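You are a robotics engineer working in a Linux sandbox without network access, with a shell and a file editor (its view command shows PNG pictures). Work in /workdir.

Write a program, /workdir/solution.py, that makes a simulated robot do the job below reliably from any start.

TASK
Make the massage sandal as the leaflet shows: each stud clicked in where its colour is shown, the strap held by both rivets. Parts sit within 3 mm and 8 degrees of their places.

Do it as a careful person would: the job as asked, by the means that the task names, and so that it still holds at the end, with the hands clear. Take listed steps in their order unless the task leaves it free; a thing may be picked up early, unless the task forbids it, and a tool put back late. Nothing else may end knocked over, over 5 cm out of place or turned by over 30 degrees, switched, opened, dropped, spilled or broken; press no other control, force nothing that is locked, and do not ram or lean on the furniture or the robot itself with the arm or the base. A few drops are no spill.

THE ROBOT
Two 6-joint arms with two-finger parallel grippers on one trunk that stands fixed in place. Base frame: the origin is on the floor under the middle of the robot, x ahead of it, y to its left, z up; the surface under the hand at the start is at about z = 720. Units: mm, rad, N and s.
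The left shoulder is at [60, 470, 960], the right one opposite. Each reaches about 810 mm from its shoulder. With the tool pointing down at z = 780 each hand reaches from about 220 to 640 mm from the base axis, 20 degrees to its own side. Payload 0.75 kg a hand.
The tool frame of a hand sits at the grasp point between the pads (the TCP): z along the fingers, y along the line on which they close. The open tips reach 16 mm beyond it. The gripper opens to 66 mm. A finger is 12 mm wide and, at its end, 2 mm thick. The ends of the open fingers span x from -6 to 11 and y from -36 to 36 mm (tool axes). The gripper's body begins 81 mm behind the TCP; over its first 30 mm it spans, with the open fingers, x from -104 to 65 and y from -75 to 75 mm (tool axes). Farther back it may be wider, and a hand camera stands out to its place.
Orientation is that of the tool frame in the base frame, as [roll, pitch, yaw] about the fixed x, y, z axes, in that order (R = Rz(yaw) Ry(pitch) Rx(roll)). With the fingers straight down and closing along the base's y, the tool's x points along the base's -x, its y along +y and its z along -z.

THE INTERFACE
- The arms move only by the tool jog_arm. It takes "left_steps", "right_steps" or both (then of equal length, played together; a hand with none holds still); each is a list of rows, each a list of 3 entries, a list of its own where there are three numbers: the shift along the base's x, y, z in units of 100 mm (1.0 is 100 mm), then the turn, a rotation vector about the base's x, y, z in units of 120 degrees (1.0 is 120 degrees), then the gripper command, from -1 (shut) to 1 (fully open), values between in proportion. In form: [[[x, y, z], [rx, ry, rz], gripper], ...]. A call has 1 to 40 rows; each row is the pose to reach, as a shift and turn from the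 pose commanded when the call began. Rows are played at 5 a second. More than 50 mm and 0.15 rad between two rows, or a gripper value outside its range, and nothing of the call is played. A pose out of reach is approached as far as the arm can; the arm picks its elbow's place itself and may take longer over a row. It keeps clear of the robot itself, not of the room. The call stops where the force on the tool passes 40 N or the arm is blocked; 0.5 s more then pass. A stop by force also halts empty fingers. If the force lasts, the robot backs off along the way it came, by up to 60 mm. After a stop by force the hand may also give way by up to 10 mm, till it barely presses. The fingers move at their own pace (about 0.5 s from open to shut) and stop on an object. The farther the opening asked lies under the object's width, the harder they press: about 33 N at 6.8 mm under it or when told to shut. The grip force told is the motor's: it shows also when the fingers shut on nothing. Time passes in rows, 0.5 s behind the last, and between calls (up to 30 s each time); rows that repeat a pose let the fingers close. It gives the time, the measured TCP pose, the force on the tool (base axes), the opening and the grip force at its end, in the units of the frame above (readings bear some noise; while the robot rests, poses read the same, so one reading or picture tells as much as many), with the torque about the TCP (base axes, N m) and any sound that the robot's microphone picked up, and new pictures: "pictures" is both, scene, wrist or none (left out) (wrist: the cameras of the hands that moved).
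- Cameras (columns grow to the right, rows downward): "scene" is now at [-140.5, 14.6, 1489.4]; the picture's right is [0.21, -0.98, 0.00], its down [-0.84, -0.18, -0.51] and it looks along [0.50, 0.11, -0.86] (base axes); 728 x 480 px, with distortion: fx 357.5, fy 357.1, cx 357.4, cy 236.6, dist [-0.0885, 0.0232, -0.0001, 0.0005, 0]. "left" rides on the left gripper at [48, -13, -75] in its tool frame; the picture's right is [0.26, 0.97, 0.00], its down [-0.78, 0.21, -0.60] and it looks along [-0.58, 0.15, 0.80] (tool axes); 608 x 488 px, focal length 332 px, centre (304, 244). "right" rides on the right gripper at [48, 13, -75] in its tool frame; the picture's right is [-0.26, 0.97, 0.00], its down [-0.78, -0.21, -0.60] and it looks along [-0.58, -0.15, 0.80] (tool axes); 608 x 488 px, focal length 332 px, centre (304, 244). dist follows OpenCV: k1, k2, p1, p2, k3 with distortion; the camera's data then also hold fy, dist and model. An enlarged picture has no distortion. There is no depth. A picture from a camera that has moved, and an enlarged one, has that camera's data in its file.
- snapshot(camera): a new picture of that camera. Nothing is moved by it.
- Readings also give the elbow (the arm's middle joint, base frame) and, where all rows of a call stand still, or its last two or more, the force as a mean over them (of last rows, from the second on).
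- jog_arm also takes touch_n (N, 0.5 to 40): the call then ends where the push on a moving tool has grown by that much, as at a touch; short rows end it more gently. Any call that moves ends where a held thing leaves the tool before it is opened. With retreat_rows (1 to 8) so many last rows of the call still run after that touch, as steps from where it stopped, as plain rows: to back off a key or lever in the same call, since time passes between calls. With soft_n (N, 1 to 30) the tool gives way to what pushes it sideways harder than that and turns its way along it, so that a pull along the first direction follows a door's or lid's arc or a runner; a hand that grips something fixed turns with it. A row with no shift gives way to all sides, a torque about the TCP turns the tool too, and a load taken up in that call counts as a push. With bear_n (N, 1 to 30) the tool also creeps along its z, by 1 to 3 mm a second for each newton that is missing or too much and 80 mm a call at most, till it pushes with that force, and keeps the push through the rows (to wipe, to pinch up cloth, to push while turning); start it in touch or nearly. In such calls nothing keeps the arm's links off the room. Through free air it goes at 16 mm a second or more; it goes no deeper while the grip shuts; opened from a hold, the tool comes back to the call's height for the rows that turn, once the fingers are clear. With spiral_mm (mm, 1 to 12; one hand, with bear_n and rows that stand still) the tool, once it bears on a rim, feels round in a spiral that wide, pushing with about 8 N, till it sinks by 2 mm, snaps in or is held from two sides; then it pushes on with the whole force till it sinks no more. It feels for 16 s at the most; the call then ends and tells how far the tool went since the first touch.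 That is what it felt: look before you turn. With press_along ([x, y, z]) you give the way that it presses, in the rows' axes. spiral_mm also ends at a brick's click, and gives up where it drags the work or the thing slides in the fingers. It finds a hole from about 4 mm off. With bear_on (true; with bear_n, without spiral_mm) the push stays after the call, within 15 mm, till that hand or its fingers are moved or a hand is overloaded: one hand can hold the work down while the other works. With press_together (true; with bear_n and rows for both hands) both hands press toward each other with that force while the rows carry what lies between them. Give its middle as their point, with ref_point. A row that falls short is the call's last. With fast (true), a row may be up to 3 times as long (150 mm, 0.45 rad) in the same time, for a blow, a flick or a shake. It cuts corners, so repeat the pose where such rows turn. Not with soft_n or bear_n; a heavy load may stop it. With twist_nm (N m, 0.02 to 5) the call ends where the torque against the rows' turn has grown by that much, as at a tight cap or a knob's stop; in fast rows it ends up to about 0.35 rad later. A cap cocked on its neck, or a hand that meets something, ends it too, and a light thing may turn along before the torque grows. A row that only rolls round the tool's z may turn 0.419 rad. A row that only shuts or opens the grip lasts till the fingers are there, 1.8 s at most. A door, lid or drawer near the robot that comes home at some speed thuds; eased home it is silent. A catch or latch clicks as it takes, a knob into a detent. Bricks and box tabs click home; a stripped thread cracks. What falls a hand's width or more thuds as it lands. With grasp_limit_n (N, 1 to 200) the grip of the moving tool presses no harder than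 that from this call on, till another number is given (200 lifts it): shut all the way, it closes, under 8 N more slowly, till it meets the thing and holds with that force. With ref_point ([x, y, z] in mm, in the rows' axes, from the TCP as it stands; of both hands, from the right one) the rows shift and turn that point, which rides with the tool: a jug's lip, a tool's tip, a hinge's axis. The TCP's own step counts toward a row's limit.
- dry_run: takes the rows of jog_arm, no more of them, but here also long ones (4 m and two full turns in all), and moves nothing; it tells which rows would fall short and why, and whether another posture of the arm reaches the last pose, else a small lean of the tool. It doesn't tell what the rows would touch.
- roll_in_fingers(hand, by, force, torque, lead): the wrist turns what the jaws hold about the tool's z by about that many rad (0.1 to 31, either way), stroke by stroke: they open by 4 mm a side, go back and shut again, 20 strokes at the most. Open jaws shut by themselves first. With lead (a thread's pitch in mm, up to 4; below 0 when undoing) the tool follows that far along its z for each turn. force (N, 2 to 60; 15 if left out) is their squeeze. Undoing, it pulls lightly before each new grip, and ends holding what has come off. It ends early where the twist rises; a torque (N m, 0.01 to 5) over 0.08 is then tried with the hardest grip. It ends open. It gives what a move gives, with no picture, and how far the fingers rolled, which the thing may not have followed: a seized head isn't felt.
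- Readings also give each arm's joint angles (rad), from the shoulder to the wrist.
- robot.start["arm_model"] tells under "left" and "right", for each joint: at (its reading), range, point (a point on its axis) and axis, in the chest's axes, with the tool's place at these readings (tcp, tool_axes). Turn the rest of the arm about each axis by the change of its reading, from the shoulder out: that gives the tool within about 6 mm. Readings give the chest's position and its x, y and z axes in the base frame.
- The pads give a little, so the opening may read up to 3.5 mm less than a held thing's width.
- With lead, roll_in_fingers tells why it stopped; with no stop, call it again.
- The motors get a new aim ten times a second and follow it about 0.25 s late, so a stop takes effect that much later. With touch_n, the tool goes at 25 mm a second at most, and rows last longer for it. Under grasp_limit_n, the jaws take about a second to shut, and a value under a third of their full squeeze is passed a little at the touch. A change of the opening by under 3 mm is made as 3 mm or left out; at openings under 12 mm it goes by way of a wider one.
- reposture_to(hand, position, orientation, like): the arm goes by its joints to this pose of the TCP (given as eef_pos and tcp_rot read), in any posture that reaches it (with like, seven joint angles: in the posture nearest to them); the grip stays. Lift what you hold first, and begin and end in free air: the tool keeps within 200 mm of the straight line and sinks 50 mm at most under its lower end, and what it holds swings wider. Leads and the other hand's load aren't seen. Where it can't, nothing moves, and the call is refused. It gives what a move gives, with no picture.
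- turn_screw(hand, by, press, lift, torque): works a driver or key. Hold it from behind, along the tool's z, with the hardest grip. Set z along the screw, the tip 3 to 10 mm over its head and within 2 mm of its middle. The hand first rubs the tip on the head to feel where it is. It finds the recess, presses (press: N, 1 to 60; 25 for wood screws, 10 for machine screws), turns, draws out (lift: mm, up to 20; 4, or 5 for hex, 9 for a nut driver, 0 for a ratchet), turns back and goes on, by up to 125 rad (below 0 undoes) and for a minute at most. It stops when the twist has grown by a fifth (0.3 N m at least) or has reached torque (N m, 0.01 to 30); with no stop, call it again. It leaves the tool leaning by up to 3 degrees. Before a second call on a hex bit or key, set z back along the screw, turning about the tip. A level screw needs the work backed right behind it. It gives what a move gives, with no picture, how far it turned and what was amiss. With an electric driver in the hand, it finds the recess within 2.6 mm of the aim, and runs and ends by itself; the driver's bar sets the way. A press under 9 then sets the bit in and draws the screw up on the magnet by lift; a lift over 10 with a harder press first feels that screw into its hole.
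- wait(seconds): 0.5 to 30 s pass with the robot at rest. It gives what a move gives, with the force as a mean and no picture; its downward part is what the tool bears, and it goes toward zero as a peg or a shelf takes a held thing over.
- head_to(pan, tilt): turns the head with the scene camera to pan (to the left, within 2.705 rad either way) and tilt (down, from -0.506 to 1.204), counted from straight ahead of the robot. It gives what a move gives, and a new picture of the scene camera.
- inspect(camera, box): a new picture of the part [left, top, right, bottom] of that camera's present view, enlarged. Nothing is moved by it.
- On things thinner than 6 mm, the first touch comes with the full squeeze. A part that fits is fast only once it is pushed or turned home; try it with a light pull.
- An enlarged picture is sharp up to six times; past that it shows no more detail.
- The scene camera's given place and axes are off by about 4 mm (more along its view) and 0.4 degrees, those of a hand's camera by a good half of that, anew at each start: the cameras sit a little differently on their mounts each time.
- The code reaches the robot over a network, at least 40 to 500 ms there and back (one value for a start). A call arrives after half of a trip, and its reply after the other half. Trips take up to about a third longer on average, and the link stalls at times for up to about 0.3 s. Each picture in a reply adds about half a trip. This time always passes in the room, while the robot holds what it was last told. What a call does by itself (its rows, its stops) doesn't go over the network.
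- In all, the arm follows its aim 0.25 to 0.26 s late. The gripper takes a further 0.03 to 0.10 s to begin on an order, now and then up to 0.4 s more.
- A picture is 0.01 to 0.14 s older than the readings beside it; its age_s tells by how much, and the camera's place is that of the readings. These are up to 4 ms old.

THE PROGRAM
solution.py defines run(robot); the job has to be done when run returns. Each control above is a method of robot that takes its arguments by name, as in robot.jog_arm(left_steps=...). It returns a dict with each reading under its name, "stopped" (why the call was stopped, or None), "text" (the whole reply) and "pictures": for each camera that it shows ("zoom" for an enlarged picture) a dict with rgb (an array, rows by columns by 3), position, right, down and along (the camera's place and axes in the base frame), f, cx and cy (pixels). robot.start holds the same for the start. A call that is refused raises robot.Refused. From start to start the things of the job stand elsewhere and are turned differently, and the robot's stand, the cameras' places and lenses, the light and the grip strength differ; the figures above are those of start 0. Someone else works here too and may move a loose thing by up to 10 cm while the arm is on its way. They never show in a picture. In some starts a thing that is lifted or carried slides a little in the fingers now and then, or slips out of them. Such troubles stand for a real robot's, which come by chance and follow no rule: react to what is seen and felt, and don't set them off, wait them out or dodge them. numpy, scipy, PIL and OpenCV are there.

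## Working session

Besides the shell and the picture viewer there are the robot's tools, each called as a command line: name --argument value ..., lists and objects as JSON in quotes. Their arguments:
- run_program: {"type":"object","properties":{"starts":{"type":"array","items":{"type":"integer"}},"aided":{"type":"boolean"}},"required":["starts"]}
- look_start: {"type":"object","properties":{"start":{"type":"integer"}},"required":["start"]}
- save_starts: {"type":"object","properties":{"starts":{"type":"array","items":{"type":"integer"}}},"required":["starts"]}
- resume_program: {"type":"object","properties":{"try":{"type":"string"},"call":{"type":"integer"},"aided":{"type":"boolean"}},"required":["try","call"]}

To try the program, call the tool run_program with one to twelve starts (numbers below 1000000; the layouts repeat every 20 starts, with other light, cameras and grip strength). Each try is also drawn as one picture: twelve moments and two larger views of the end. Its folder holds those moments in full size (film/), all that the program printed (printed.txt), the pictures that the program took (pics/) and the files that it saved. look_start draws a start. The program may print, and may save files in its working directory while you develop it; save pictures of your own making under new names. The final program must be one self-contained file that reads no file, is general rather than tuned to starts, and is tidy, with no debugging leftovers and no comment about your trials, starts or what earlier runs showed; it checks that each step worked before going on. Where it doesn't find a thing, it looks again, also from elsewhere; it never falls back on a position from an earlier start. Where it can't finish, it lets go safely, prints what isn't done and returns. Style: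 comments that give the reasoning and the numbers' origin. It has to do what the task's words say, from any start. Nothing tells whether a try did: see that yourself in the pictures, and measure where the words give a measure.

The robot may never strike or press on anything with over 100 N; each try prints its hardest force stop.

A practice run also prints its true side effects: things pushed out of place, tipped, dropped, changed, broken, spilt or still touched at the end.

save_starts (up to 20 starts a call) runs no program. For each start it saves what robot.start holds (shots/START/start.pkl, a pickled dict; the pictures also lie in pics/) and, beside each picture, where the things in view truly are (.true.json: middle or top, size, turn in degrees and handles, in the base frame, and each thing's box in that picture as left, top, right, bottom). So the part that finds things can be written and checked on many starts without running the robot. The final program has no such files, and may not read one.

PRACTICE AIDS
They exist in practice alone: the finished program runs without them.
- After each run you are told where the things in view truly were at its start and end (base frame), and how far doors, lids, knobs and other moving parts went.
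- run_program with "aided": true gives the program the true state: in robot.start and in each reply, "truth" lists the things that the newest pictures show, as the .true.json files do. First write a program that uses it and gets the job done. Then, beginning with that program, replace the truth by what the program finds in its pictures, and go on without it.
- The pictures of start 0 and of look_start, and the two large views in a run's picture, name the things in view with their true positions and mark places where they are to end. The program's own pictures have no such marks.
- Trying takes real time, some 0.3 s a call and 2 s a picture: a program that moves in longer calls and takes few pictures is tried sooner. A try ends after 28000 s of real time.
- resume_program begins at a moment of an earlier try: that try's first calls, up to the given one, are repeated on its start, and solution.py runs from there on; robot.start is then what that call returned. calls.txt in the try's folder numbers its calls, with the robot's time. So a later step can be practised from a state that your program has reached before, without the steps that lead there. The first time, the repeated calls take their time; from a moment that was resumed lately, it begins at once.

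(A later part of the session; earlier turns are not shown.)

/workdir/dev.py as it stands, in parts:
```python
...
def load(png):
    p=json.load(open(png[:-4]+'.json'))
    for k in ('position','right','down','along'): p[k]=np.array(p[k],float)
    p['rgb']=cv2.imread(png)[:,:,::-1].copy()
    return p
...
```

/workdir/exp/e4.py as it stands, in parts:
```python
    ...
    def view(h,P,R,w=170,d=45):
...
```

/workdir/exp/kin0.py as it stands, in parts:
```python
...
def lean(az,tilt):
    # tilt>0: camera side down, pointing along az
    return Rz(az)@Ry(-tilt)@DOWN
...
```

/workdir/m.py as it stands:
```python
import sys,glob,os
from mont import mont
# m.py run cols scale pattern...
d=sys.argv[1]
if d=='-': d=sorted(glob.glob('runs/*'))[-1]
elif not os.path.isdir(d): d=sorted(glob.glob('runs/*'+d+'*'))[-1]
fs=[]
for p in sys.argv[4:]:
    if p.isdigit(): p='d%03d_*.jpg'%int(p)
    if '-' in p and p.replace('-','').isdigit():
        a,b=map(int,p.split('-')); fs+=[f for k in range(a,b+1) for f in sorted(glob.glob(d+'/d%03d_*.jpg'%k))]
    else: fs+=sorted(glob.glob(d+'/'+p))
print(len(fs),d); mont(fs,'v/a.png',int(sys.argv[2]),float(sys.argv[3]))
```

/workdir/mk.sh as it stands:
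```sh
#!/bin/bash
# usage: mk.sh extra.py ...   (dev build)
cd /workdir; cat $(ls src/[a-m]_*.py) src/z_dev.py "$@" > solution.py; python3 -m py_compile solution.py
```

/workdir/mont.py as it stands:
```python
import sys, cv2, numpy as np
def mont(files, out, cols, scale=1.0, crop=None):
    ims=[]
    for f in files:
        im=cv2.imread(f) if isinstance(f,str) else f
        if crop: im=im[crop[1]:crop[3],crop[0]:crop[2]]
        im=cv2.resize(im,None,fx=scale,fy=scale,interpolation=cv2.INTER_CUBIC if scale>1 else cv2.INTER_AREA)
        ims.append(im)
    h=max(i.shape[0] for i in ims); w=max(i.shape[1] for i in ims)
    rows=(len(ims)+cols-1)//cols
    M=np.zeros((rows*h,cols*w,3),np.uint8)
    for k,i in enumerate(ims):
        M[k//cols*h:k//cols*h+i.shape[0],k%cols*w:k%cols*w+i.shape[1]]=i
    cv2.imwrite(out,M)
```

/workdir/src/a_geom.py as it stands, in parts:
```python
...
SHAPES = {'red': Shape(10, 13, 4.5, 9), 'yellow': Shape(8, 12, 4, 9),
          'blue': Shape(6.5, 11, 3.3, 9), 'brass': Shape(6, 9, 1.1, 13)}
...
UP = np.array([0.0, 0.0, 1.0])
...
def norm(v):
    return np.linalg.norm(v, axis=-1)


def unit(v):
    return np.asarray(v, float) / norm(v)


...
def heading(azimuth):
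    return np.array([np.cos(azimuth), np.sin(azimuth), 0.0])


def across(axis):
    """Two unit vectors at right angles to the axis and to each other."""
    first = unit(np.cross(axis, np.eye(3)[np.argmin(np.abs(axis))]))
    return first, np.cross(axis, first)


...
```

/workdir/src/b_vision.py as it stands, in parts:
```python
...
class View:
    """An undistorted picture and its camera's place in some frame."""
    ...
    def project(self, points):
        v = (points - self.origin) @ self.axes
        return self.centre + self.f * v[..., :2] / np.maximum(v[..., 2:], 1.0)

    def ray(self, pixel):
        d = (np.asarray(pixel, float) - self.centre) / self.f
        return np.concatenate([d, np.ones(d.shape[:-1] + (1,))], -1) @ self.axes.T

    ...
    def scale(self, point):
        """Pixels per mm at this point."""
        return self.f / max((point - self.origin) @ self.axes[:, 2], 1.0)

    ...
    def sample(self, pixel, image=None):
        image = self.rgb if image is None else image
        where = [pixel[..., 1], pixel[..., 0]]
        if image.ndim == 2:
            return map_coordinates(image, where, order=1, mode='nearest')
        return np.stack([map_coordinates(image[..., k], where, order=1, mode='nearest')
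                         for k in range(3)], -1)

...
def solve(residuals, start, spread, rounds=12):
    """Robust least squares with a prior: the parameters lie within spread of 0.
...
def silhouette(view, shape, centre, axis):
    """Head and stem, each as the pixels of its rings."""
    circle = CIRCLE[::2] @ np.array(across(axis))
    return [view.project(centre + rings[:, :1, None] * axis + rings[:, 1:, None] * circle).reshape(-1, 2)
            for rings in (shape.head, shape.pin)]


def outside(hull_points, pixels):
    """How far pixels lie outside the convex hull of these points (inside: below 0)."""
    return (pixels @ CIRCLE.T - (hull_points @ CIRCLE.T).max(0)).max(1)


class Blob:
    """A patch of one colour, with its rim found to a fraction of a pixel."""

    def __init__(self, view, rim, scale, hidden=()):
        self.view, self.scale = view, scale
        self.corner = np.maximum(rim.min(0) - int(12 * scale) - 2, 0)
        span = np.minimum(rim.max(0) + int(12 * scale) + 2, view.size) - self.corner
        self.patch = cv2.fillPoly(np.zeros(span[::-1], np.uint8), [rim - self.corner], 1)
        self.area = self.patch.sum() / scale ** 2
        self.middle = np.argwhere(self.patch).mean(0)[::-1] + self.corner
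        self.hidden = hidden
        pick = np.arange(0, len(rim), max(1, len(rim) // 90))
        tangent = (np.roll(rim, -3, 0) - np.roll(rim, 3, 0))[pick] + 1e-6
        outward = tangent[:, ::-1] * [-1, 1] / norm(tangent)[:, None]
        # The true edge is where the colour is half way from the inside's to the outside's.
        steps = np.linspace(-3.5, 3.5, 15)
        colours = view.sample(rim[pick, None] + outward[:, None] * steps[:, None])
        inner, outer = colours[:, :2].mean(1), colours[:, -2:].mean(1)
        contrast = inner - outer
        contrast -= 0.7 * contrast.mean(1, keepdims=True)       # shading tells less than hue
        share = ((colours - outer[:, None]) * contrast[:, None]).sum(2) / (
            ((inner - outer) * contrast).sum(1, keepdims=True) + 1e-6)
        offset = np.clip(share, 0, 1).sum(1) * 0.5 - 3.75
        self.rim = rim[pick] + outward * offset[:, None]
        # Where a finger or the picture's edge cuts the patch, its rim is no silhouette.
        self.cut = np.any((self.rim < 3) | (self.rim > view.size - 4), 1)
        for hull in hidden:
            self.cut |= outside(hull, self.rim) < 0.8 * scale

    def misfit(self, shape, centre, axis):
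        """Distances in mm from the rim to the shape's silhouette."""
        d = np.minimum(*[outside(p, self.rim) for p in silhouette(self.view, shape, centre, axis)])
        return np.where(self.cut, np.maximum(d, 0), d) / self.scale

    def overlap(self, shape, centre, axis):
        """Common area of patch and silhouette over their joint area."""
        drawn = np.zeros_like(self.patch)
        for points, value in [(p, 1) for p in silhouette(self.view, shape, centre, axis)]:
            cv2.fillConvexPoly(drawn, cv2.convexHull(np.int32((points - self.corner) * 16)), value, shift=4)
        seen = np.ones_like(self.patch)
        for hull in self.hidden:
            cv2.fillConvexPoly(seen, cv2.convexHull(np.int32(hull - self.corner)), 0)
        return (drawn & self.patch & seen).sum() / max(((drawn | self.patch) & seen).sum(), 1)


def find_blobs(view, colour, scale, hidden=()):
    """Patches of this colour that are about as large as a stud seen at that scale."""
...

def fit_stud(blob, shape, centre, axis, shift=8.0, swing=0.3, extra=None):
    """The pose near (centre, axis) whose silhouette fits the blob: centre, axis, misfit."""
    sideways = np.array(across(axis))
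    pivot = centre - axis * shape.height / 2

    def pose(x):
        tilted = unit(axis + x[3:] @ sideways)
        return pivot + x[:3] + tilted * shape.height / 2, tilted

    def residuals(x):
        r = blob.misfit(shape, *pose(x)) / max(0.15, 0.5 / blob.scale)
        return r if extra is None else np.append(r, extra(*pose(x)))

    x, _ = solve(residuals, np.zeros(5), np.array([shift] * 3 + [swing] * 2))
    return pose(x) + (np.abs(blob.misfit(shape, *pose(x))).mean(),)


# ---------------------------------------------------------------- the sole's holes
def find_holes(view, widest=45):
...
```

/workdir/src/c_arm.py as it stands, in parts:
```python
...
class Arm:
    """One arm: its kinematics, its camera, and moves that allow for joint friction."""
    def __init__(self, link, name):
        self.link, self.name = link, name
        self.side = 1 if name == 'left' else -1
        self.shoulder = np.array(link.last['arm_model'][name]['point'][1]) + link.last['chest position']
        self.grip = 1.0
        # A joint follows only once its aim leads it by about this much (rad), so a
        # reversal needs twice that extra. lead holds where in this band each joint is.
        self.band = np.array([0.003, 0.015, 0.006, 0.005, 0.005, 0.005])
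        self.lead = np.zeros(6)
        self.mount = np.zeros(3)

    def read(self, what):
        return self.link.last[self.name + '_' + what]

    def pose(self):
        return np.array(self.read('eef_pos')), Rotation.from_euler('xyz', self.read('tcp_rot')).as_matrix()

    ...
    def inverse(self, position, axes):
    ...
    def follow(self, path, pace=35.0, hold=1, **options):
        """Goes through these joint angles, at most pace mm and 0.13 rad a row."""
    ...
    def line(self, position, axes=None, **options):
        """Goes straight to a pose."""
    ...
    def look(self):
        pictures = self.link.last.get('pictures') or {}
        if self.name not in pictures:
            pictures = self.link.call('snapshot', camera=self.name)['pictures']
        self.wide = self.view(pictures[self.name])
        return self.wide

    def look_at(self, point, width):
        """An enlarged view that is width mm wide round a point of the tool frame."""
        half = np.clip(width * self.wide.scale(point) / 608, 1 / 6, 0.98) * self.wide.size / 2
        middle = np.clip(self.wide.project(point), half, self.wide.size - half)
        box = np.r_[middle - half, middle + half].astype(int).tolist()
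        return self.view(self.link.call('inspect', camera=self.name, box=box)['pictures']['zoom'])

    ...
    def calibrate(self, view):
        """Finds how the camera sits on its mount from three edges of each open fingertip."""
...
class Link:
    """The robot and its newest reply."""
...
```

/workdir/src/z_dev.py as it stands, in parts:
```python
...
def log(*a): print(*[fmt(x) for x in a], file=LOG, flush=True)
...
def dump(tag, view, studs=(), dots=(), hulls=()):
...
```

View /workdir/v/a.png

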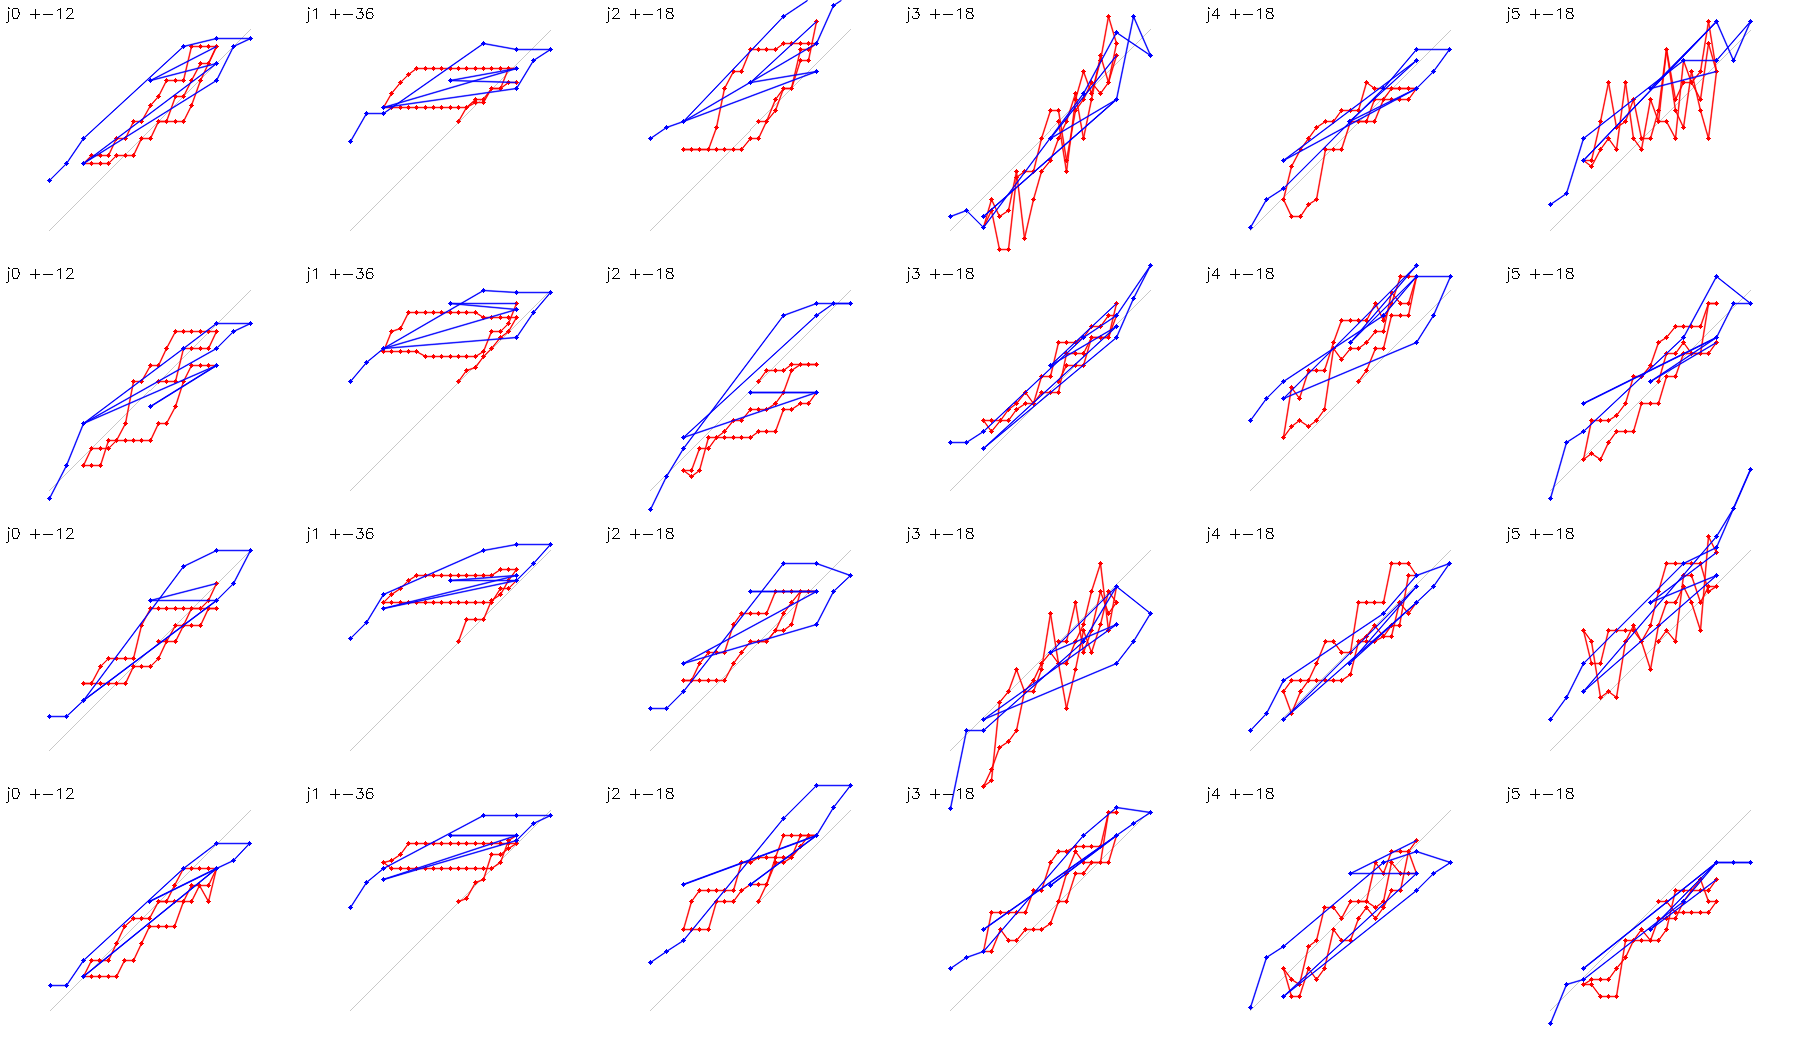

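```bash
cd /workdir && sed -i 's/np.array(\[0.003, 0.015, 0.006, 0.005, 0.005, 0.005\])/np.array([0.0013, 0.016, 0.0042, 0.0012, 0.0015, 0.0015])/' src/c_arm.py && cat > exp/e8.py <<'E'
def run(robot):
    link = Link(robot); L, A = Arm(link, 'left'), Arm(link, 'right')
    log('calib', A.calibrate(A.look()), A.mount, L.calibrate(L.look()), L.mount)
    L.line(np.array([300., 500, 1000]))
    out = []
    def shot(arm, kind, c, az, tilt):
        R = lean(az, tilt); want = np.array([-5, 0, 42.])
        arm.line(arm.pose()[0] + UP * 50)
        arm.follow([arm.inverse(c - R @ want + UP * 50, R)]); arm.line(c - R @ want, R, pictures='wrist')
        v = arm.look(); sc = v.scale(want)
        B = min(find_blobs(v, kind, sc), key=lambda b: norm(b.middle - v.project(want)))
        p = v.origin + v.ray(B.middle) * v.f / sc
        z = arm.look_at(p, 40); dump(kind, z)
        out.append((kind, c, arm.pose(), z.rgb.astype(np.uint8), z.f, z.centre, z.origin, z.axes))
    for kind, c in [('red', (540, -210, 740)), ('yellow', (517, -245, 738)), ('brass', (335, -180, 736)), ('brass', (310, -242, 736)), ('blue', (420, -210, 746))]:
        for az, tilt in [(3.5, -.45), (2.2, -.45), (1.2, 0.3)]:
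            try: shot(A, kind, np.array(c, float), az, tilt)
            except Exception as e: log(kind, az, repr(e))
    A.line(A.pose()[0] + UP * 100)
    for kind, c in [('blue', (384, 155, 736)), ('red', (488, 319, 741)), ('red', (420, 210, 747)), ('yellow', (370, 260, 746))]:
        for az, tilt in [(-3.5, -.45), (-2.2, -.45), (-1.3, 0.5)]:
            try: shot(L, kind, np.array(c, float), az, tilt)
            except Exception as e: log(kind, az, repr(e))
    pickle.dump(out, open('shots.pkl', 'wb'))
E
./mk.sh exp/e8.py
```

```text
(no output)
```

run_program --starts '[1]' --aided true

```text
start 1: the program ran to its end; ended at 150 s after 76 calls; force stops 0; side effects: none; picture: runs/012_start1/film.png
truly, at the start (base frame, mm): wooden sandal sole middle [472.0, 0.0, 742.0], turned -90.0 degrees; black sandal strap middle [339.0, 54.0, 763.0], turned -18.0 degrees; large red massage stud middle [420.0, 210.0, 747.0], turned -90.0 degrees; medium yellow massage stud middle [370.0, 260.0, 746.0], turned -90.0 degrees; small blue massage stud middle [420.0, -210.0, 746.0], turned -90.0 degrees; large red massage stud middle [540.0, -210.0, 740.0], turned 88.0 degrees; medium yellow massage stud middle [537.0, 178.0, 738.0], turned -80.0 degrees; small blue massage stud middle [384.0, 155.0, 736.0], turned 49.0 degrees; medium yellow massage stud middle [517.0, -245.0, 738.0], turned -35.0 degrees; large red massage stud middle [488.0, 319.0, 741.0], turned 81.0 degrees; medium yellow massage stud middle [434.0, -305.0, 738.0], turned 5.0 degrees; small blue massage stud middle [420.0, 260.0, 746.0], turned -90.0 degrees; brass rivet middle [335.0, -180.0, 736.0], turned 5.0 degrees; brass rivet middle [310.0, -242.0, 736.0],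 turned 19.0 degrees; grey work board middle [410.0, 0.0, 732.0], turned -90.0 degrees
truly, at the end (base frame, mm): wooden sandal sole middle [472.0, 0.0, 742.0], turned -90.0 degrees; black sandal strap middle [339.0, 54.0, 763.0], turned -18.0 degrees; large red massage stud middle [420.0, 210.0, 747.0], turned -90.0 degrees; medium yellow massage stud middle [370.0, 260.0, 746.0], turned -90.0 degrees; small blue massage stud middle [420.0, -210.0, 746.0], turned -90.0 degrees; large red massage stud middle [540.0, -210.0, 740.0], turned 88.0 degrees; medium yellow massage stud middle [537.0, 178.0, 738.0], turned -80.0 degrees; small blue massage stud middle [384.0, 155.0, 736.0], turned 49.0 degrees; medium yellow massage stud middle [517.0, -245.0, 738.0], turned -35.0 degrees; large red massage stud middle [488.0, 319.0, 741.0], turned 81.0 degrees; medium yellow massage stud middle [434.0, -305.0, 738.0], turned 5.0 degrees; small blue massage stud middle [420.0, 260.0, 746.0], turned -90.0 degrees; brass rivet middle [335.0, -180.0, 736.0], turned 5.0 degrees; brass rivet middle [310.0, -242.0, 736.0], turned 19.0 degrees; pale blue toothbrush middle [715.0, 291.0, 727.0], turned 95.0 degrees; cream brush cup middle [610.0, -370.0, 768.0], turned -90.0 degrees
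```

```bash
cd /workdir && cat $(ls -d runs/* | tail -1)/log.txt | cut -c1-330; python3 m.py - 6 0.52 1-30
```

```text
calib True [2.56, -1.53, -1.54] True [-1.54, 0.55, 0.95]
red -3.5 Failed('the left arm cannot go that way')
red -2.2 Failed('the left arm cannot go that way')
red -1.3 Failed('the left arm cannot go that way')
red -3.5 Failed('the left arm cannot go that way')
red -2.2 Failed('the left arm cannot go that way')
red -1.3 Failed('the left arm cannot go that way')
yellow -3.5 Failed('the left arm cannot go that way')
yellow -2.2 Failed('the left arm cannot go that way')
yellow -1.3 Failed('the left arm cannot go that way')
18 runs/012_start1
```

View /workdir/v/a.png

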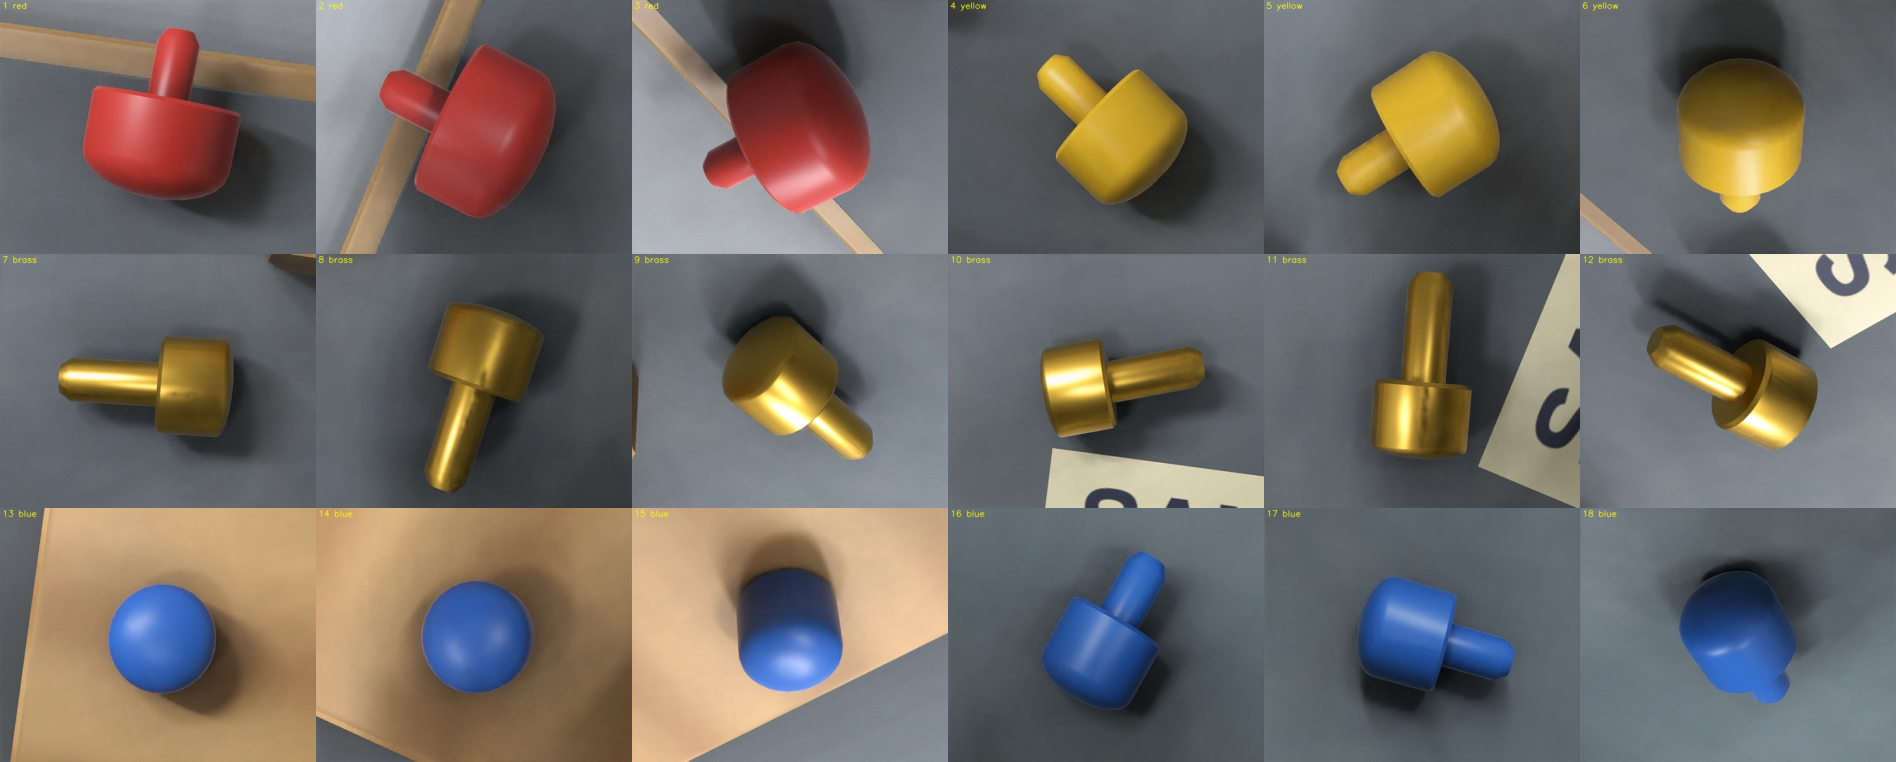

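```bash
cd /workdir && python3 - <<'E'
s=open('src/b_vision.py').read()
old=s[s.index('def outside('):s.index('class Blob')]
new='''def hull(pixels):
    """The convex hull's corners and the outward normal of the side after each."""
    corners = pixels[cv2.convexHull(pixels.astype(np.float32), returnPoints=False)[:, 0]]
    sides = np.roll(corners, -1, 0) - corners
    return corners, sides[:, ::-1] * [1, -1] / (norm(sides)[:, None] + 1e-9)


def outside(hull_points, pixels):
    """How far pixels lie outside the convex hull of these points (inside: below 0)."""
    corners, normals = hull(hull_points)
    return (pixels @ normals.T - (corners * normals).sum(1)).max(1)


'''
s=s.replace(old,new)
s=s.replace('''        for hull in hidden:
            self.cut |= outside(hull, self.rim)''','''        for cover in hidden:
            self.cut |= outside(cover, self.rim)''').replace('''        for hull in self.hidden:
            cv2.fillConvexPoly(seen, cv2.convexHull(np.int32(hull - self.corner)), 0)''','''        for cover in self.hidden:
            cv2.fillConvexPoly(seen, cv2.convexHull(np.int32(cover - self.corner)), 0)''')
open('src/b_vision.py','w').write(s)
E
cat > lib.py <<'E'
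import glob
exec(''.join(open(f).read() for f in sorted(glob.glob('/workdir/src/[a-m]_*.py'))))
def mkview(rgb,f,centre,origin,axes):
    return View(dict(rgb=rgb,f=f,cx=centre[0]+.5,cy=centre[1]+.5),origin,axes)
E
cat > t_prof.py <<'E'
from lib import *
import pickle
from scipy.optimize import least_squares
D=pickle.load(open('runs/012_start1/shots.pkl','rb'))
class P:
    def __init__(s,R,x):
        H,stem,rs,rt,ch=x[:5]; s.height=H; s.radius=R
        fr=np.array([1,.95,.85,.7,.5,.25,0]); z=np.r_[x[5:11],0]
        s.head=np.array([(0,R-x[11]),(-x[11],R)]+[(-H+zz,R*f) for zz,f in zip(z,fr)])
        s.pin=np.array([(0,rs),(stem-ch,rs),(stem,rt)])
for kind in SHAPES:
    sh=SHAPES[kind]; items=[]
    for k,c,(Pp,R),rgb,f,ce,o,ax in D:
        if k!=kind or c[2]>744: continue
        v=mkview(rgb,f,ce,o,ax); p=R.T@(c-Pp); sc=v.scale(p)
        B=max(find_blobs(v,kind,sc),key=lambda b:b.area); p=v.origin+v.ray(B.middle)*v.f/sc
        best=min((fit_stud(B,sh,p+R.T@heading(a)*3,R.T@heading(a)) for a in np.arange(8)*.785),key=lambda r:r[2]+(1-B.overlap(sh,r[0],r[1])))
        print(kind,np.round(best[2],3),np.round(Pp+R@best[0],1),np.round(R@best[1],2),c); items.append((B,best[0],best[1]))
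    d=sh.height-sh.wall
    x0=np.r_[sh.height,sh.stem,2.7,1.8,1.5,d*np.array([1,.65,.4,.22,.1,.03]),.3]
    def res(x):
        s=P(sh.radius,x[:12]); r=[]
        for i,(B,c,a) in enumerate(items):
            y=x[12+5*i:17+5*i]; r.append(B.misfit(s,c+y[:3],unit(a+y[3:]@np.array(across(a)))))
        return np.r_[np.concatenate(r),(x[:12]-x0)*.02]
    f=least_squares(res,np.r_[x0,np.zeros(5*len(items))],loss='soft_l1',f_scale=.03,diff_step=None,max_nfev=40,x_scale=np.r_[np.ones(12),np.tile([1,1,1,.05,.05],len(items))])
    print(kind,np.round(f.x[:12],2),np.abs(f.fun).mean())
E
python3 t_prof.py
```

```text
red 0.106 [ 542.7 -213.1  735.2] [ 1.   -0.06  0.  ] [ 540. -210.  740.]
red 0.11 [ 544.2 -214.5  740. ] [ 1.   -0.07  0.01] [ 540. -210.  740.]
red 0.138 [ 542.2 -208.8  736.1] [ 1.   -0.07  0.  ] [ 540. -210.  740.]
red [12.7   9.02  2.74  1.74  1.48  4.08  3.26  2.14  1.2   0.49 -0.08  0.52] 0.04064985877938159
yellow 0.09 [ 518.7 -246.5  732.2] [0.58 0.81 0.02] [ 517. -245.  738.]
yellow 0.074 [ 520.8 -248.9  737.7] [0.59 0.81 0.  ] [ 517. -245.  738.]
yellow 0.118 [ 518.3 -240.8  733. ] [0.56 0.83 0.  ] [ 517. -245.  738.]
yellow [11.93  9.04  2.78  1.74  1.54  3.69  2.65  1.82  1.04  0.47 -0.02  0.56] 0.04939166414591854
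blue 0.067 [386.9 157.2 735.5] [ 0.8 -0.6  0. ] [384. 155. 736.]
blue 0.07 [379.9 155.  734.3] [ 0.79 -0.61 -0.  ] [384. 155. 736.]
blue 0.085 [389.3 150.2 737.7] [ 0.79 -0.61  0.02] [384. 155. 736.]
blue [11.12  9.    2.79  1.75  1.54  3.07  2.11  1.53  0.8   0.35 -0.04  0.56] 0.03849792805039411
brass 0.063 [ 343.5 -186.7  734.1] [-0.07  1.    0.05] [ 335. -180.  736.]
brass 0.077 [ 340.4 -186.7  736. ] [-0.07  1.    0.03] [ 335. -180.  736.]
brass 0.501 [ 335.1 -180.9  732.7] [-0.09  1.    0.01] [ 335. -180.  736.]
brass 0.083 [ 318.8 -244.9  735.8] [ 0.31 -0.95 -0.04] [ 310. -242.  736.]
brass 0.064 [ 315.  -245.3  737.7] [ 0.31 -0.95  0.03] [ 310. -242.  736.]
brass 0.13 [ 308.1 -238.1  735.1] [ 0.32 -0.95 -0.  ] [ 310. -242.  736.]
brass [ 8.99 13.54  2.68  1.66  1.61  1.29  0.58  0.39  0.26  0.11  0.03  0.  ] 0.12486584725475623
```

```bash
cd /workdir && python3 - <<'E'
s=open('src/b_vision.py').read()
old=s[s.index('def fit_stud('):s.index("# ---------------------------------------------------------------- the sole's holes")]
new='''def outline(view, shape, centre, axis, hidden=()):
    """Points of the silhouette that nothing hides: pixels, normals, 0 (head) or 1 (stem)."""
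    parts, scale, found = silhouette(view, shape, centre, axis), view.scale(centre), []
    for k, part in enumerate(parts):
        corners, normals = hull(part)
        sides = np.roll(corners, -1, 0) - corners
        ends = np.cumsum(norm(sides))
        places = np.arange(0, ends[-1], 0.5 * scale)
        side = np.searchsorted(ends, places)
        pixels = corners[side] + sides[side] * (1 - (ends[side] - places) / norm(sides[side]))[:, None]
        clear = np.all((pixels > 6) & (pixels < view.size - 7), 1)
        for cover in [parts[1 - k], *hidden]:
            clear &= outside(cover, pixels) > 0.5 * scale
        found.append((pixels[clear], normals[side[clear]], np.full(clear.sum(), k)))
    return [np.concatenate(column) for column in zip(*found)]


def nearest_edges(view, pixels, normals, reach):
    """For each pixel the best colour edge within reach along its normal, and its strength."""
    steps = np.arange(-reach - 3, reach + 3, 0.5)
    lines = pixels[:, None] + normals[:, None] * steps[:, None]
    tangents = (normals[:, ::-1] * [1, -1])[:, None]
    colours = sum(view.sample(lines + tangents * shift) for shift in (-3, -1, 1, 3)) / 4
    logs = np.log(colours + 12)
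    jump = logs[:, 8:] - logs[:, :-8]
    shade = jump.mean(2)
    strength = norm(jump - shade[..., None]) + 0.35 * np.abs(shade)      # hue tells more than shade
    best = (strength * np.exp(-0.5 * (steps[4:-4] / reach) ** 2)).argmax(1)
    rows = np.arange(len(pixels))[:, None]
    window = np.clip(best[:, None] + np.arange(-2, 11), 0, len(steps) - 1)
    colours = colours[rows, window]
    rise = np.maximum((np.diff(colours, axis=1) * (colours[:, -1:] - colours[:, :1])).sum(2), 1e-6) ** 2
    offset = ((steps[window[:, 1:]] - 0.25) * rise).sum(1) / rise.sum(1)
    return pixels + normals * offset[:, None], strength[rows[:, 0], best]


def fit_pose(misfit, noise, shape, centre, axis, shift, swing, extra=None):
    """The pose within shift (mm) and swing (rad) of (centre, axis) with the least misfit."""
    sideways = np.array(across(axis))
    pivot = centre - axis * shape.height / 2

    def pose(x):
        tilted = unit(axis + x[3:] @ sideways)
        return pivot + x[:3] + tilted * shape.height / 2, tilted

    def residuals(x):
        r = misfit(shape, *pose(x)) / noise
        return r if extra is None else np.append(r, extra(*pose(x)))

    x, _ = solve(residuals, np.zeros(5), np.array([shift] * 3 + [swing] * 2))
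    return pose(x)


def fit_stud(blob, shape, centre, axis, shift=8.0, swing=0.3, extra=None):
    """The pose near (centre, axis) whose silhouette fits the blob: centre, axis, misfit."""
    pose = fit_pose(blob.misfit, max(0.15, 0.5 / blob.scale), shape, centre, axis, shift, swing, extra)
    return pose + (np.abs(blob.misfit(shape, *pose)).mean(),)


def trace_stud(view, shape, centre, axis, hidden=(), swing=0.1, extra=None, reaches=(1.5, 0.8, 0.4, 0.3)):
    """Refines a pose on the picture's edges, whatever lies behind the stud.

    Returns centre, axis and the shares of head and stem outline that lie on an edge."""
    scale = view.scale(centre)
    for reach in reaches:
        pixels, normals, part = outline(view, shape, centre, axis, hidden)
        edges, strength = nearest_edges(view, pixels, normals, max(reach * scale, 2))

        def misfit(*pose):
            return np.choose(part, [outside(p, edges) for p in silhouette(view, *pose)]) / scale * (strength > 0.06)

        centre, axis = fit_pose(misfit, 0.1 * reach + 0.02, shape, centre, axis, 2.0, swing, extra)
    good = (np.abs(misfit(shape, centre, axis)) < 0.14) & (strength > 0.06)
    view.traced = edges, part, good
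    return centre, axis, [good[part == k].sum() / max((part == k).sum(), 1) for k in (0, 1)]


'''
s=s.replace(old,new)
open('src/b_vision.py','w').write(s)
E
cat > t_prof.py <<'E'
from lib import *
import pickle
D=pickle.load(open('runs/012_start1/shots.pkl','rb'))
class P:
    def __init__(s,R,x):
        H,stem,rs,rt,ch=x[:5]; s.height=H; s.radius=R
        fr=np.array([1,.95,.85,.7,.5,.25,0]); z=np.r_[x[5:11],0]
        s.head=np.array([(0,R-x[11]),(-x[11],R)]+[(-H+zz,R*f) for zz,f in zip(z,fr)])
        s.pin=np.array([(0,rs),(stem-ch,rs),(stem,rt)])
ims=[]
for kind in SHAPES:
    sh=SHAPES[kind]; items=[]
    for k,c,(Pp,R),rgb,f,ce,o,ax in D:
        if k!=kind or c[2]>744: continue
        v=mkview(rgb,f,ce,o,ax); p=R.T@(c-Pp); sc=v.scale(p)
        B=max(find_blobs(v,kind,sc),key=lambda b:b.area); p=v.origin+v.ray(B.middle)*v.f/sc
        best=min((fit_stud(B,sh,p+R.T@heading(a)*3,R.T@heading(a)) for a in np.arange(8)*.785),key=lambda r:r[2]+(1-B.overlap(sh,r[0],r[1])))
        items.append([v,best[0],best[1],Pp,R])
    d=sh.height-sh.wall
    xs=np.r_[sh.height,sh.stem,2.7,1.8,1.5,d*np.array([1,.65,.4,.22,.1,.03]),.3]
    for it in range(4):
        s=P(sh.radius,xs)
        for I in items: I[1],I[2],g=trace_stud(I[0],s,I[1],I[2])
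        def res(x):
            s=P(sh.radius,xs+x[:12]); r=[]
            for i,(v,c,a,_,_) in enumerate(items):
                y=x[12+5*i:17+5*i]; e,part,good=v.traced
                r.append(np.choose(part,[outside(p,e) for p in silhouette(v,s,c+y[:3],unit(a+y[3:]@np.array(across(a))))])/v.scale(c)/.03)
            return np.concatenate(r)
        x,r=solve(res,np.zeros(12+5*len(items)),np.r_[np.ones(12)*.3,np.tile([2,2,2,.05,.05],len(items))])
        xs=xs+x[:12]
    print(kind,np.round(xs,2).tolist(),np.median(np.abs(r))*.03)
    for v,c,a,Pp,R in items:
        print('   ',np.round(Pp+R@c,1),np.round(R@a,2),v.traced[2].mean().round(2))
        im=v.rgb[...,::-1].astype(np.uint8).copy()
        for e,g in zip(v.traced[0],v.traced[2]): cv2.circle(im,tuple(np.int32(e*16).tolist()),24,(0,255,0) if g else (0,0,255),-1,cv2.LINE_AA,4)
        ims.append(cv2.resize(im[40:440,100:500],None,fx=.9,fy=.9))
cv2.imwrite('v/a.png',np.vstack([np.hstack(ims[k:k+5]) for k in (0,5,10)]))
E
time python3 t_prof.py
```

```text
red [12.97, 8.93, 2.73, 1.72, 1.48, 4.91, 3.41, 2.32, 1.37, 0.63, 0.07, 0.59] 0.014108378986989174
    [ 542.5 -213.2  737. ] [ 1.   -0.06 -0.02] 1.0
    [ 544.  -214.5  741.5] [ 1.   -0.07 -0.01] 1.0
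    [ 540.9 -210.7  738.5] [ 1.   -0.05 -0.03] 1.0
yellow [11.9, 9.06, 2.82, 1.81, 1.52, 4.01, 2.72, 1.8, 1.1, 0.47, 0.05, 0.39] 0.011789962375612134
    [ 518.5 -247.   735. ] [ 0.58  0.81 -0.04] 1.0
    [ 520.5 -249.1  739.6] [ 0.59  0.81 -0.04] 1.0
    [ 516.6 -243.8  736.3] [ 0.57  0.82 -0.02] 0.99
blue [11.21, 8.97, 2.79, 1.77, 1.55, 3.18, 2.28, 1.54, 1.01, 0.5, 0.16, 0.5] 0.014178370802875869
    [386.8 157.2 736.2] [ 0.8  -0.6  -0.01] 0.99
    [379.9 155.  734.9] [ 0.79 -0.61 -0.01] 0.97
    [388.5 151.8 738.9] [ 0.79 -0.62  0.01] 0.98
brass [9.11, 12.73, 2.68, 1.71, 1.49, 1.31, 0.97, 0.69, 0.43, 0.22, 0.09, 0.48] 0.015569213769838814
    [ 343.2 -187.   740.4] [-0.06  0.99  0.09] 0.99
    [ 339.7 -186.6  742. ] [-0.06  1.   -0.04] 1.0
    [ 332.8 -185.2  738.1] [-0.08  1.   -0.01] 1.0
    [ 318.6 -245.3  741.1] [ 0.31 -0.95 -0.02] 0.94
    [ 314.4 -245.3  742.3] [ 0.31 -0.95 -0.  ] 0.99
    [ 306.7 -241.   738.4] [ 0.31 -0.95  0.  ] 0.99
real	0m9.186s
user	0m12.004s
sys	0m0.179s
```

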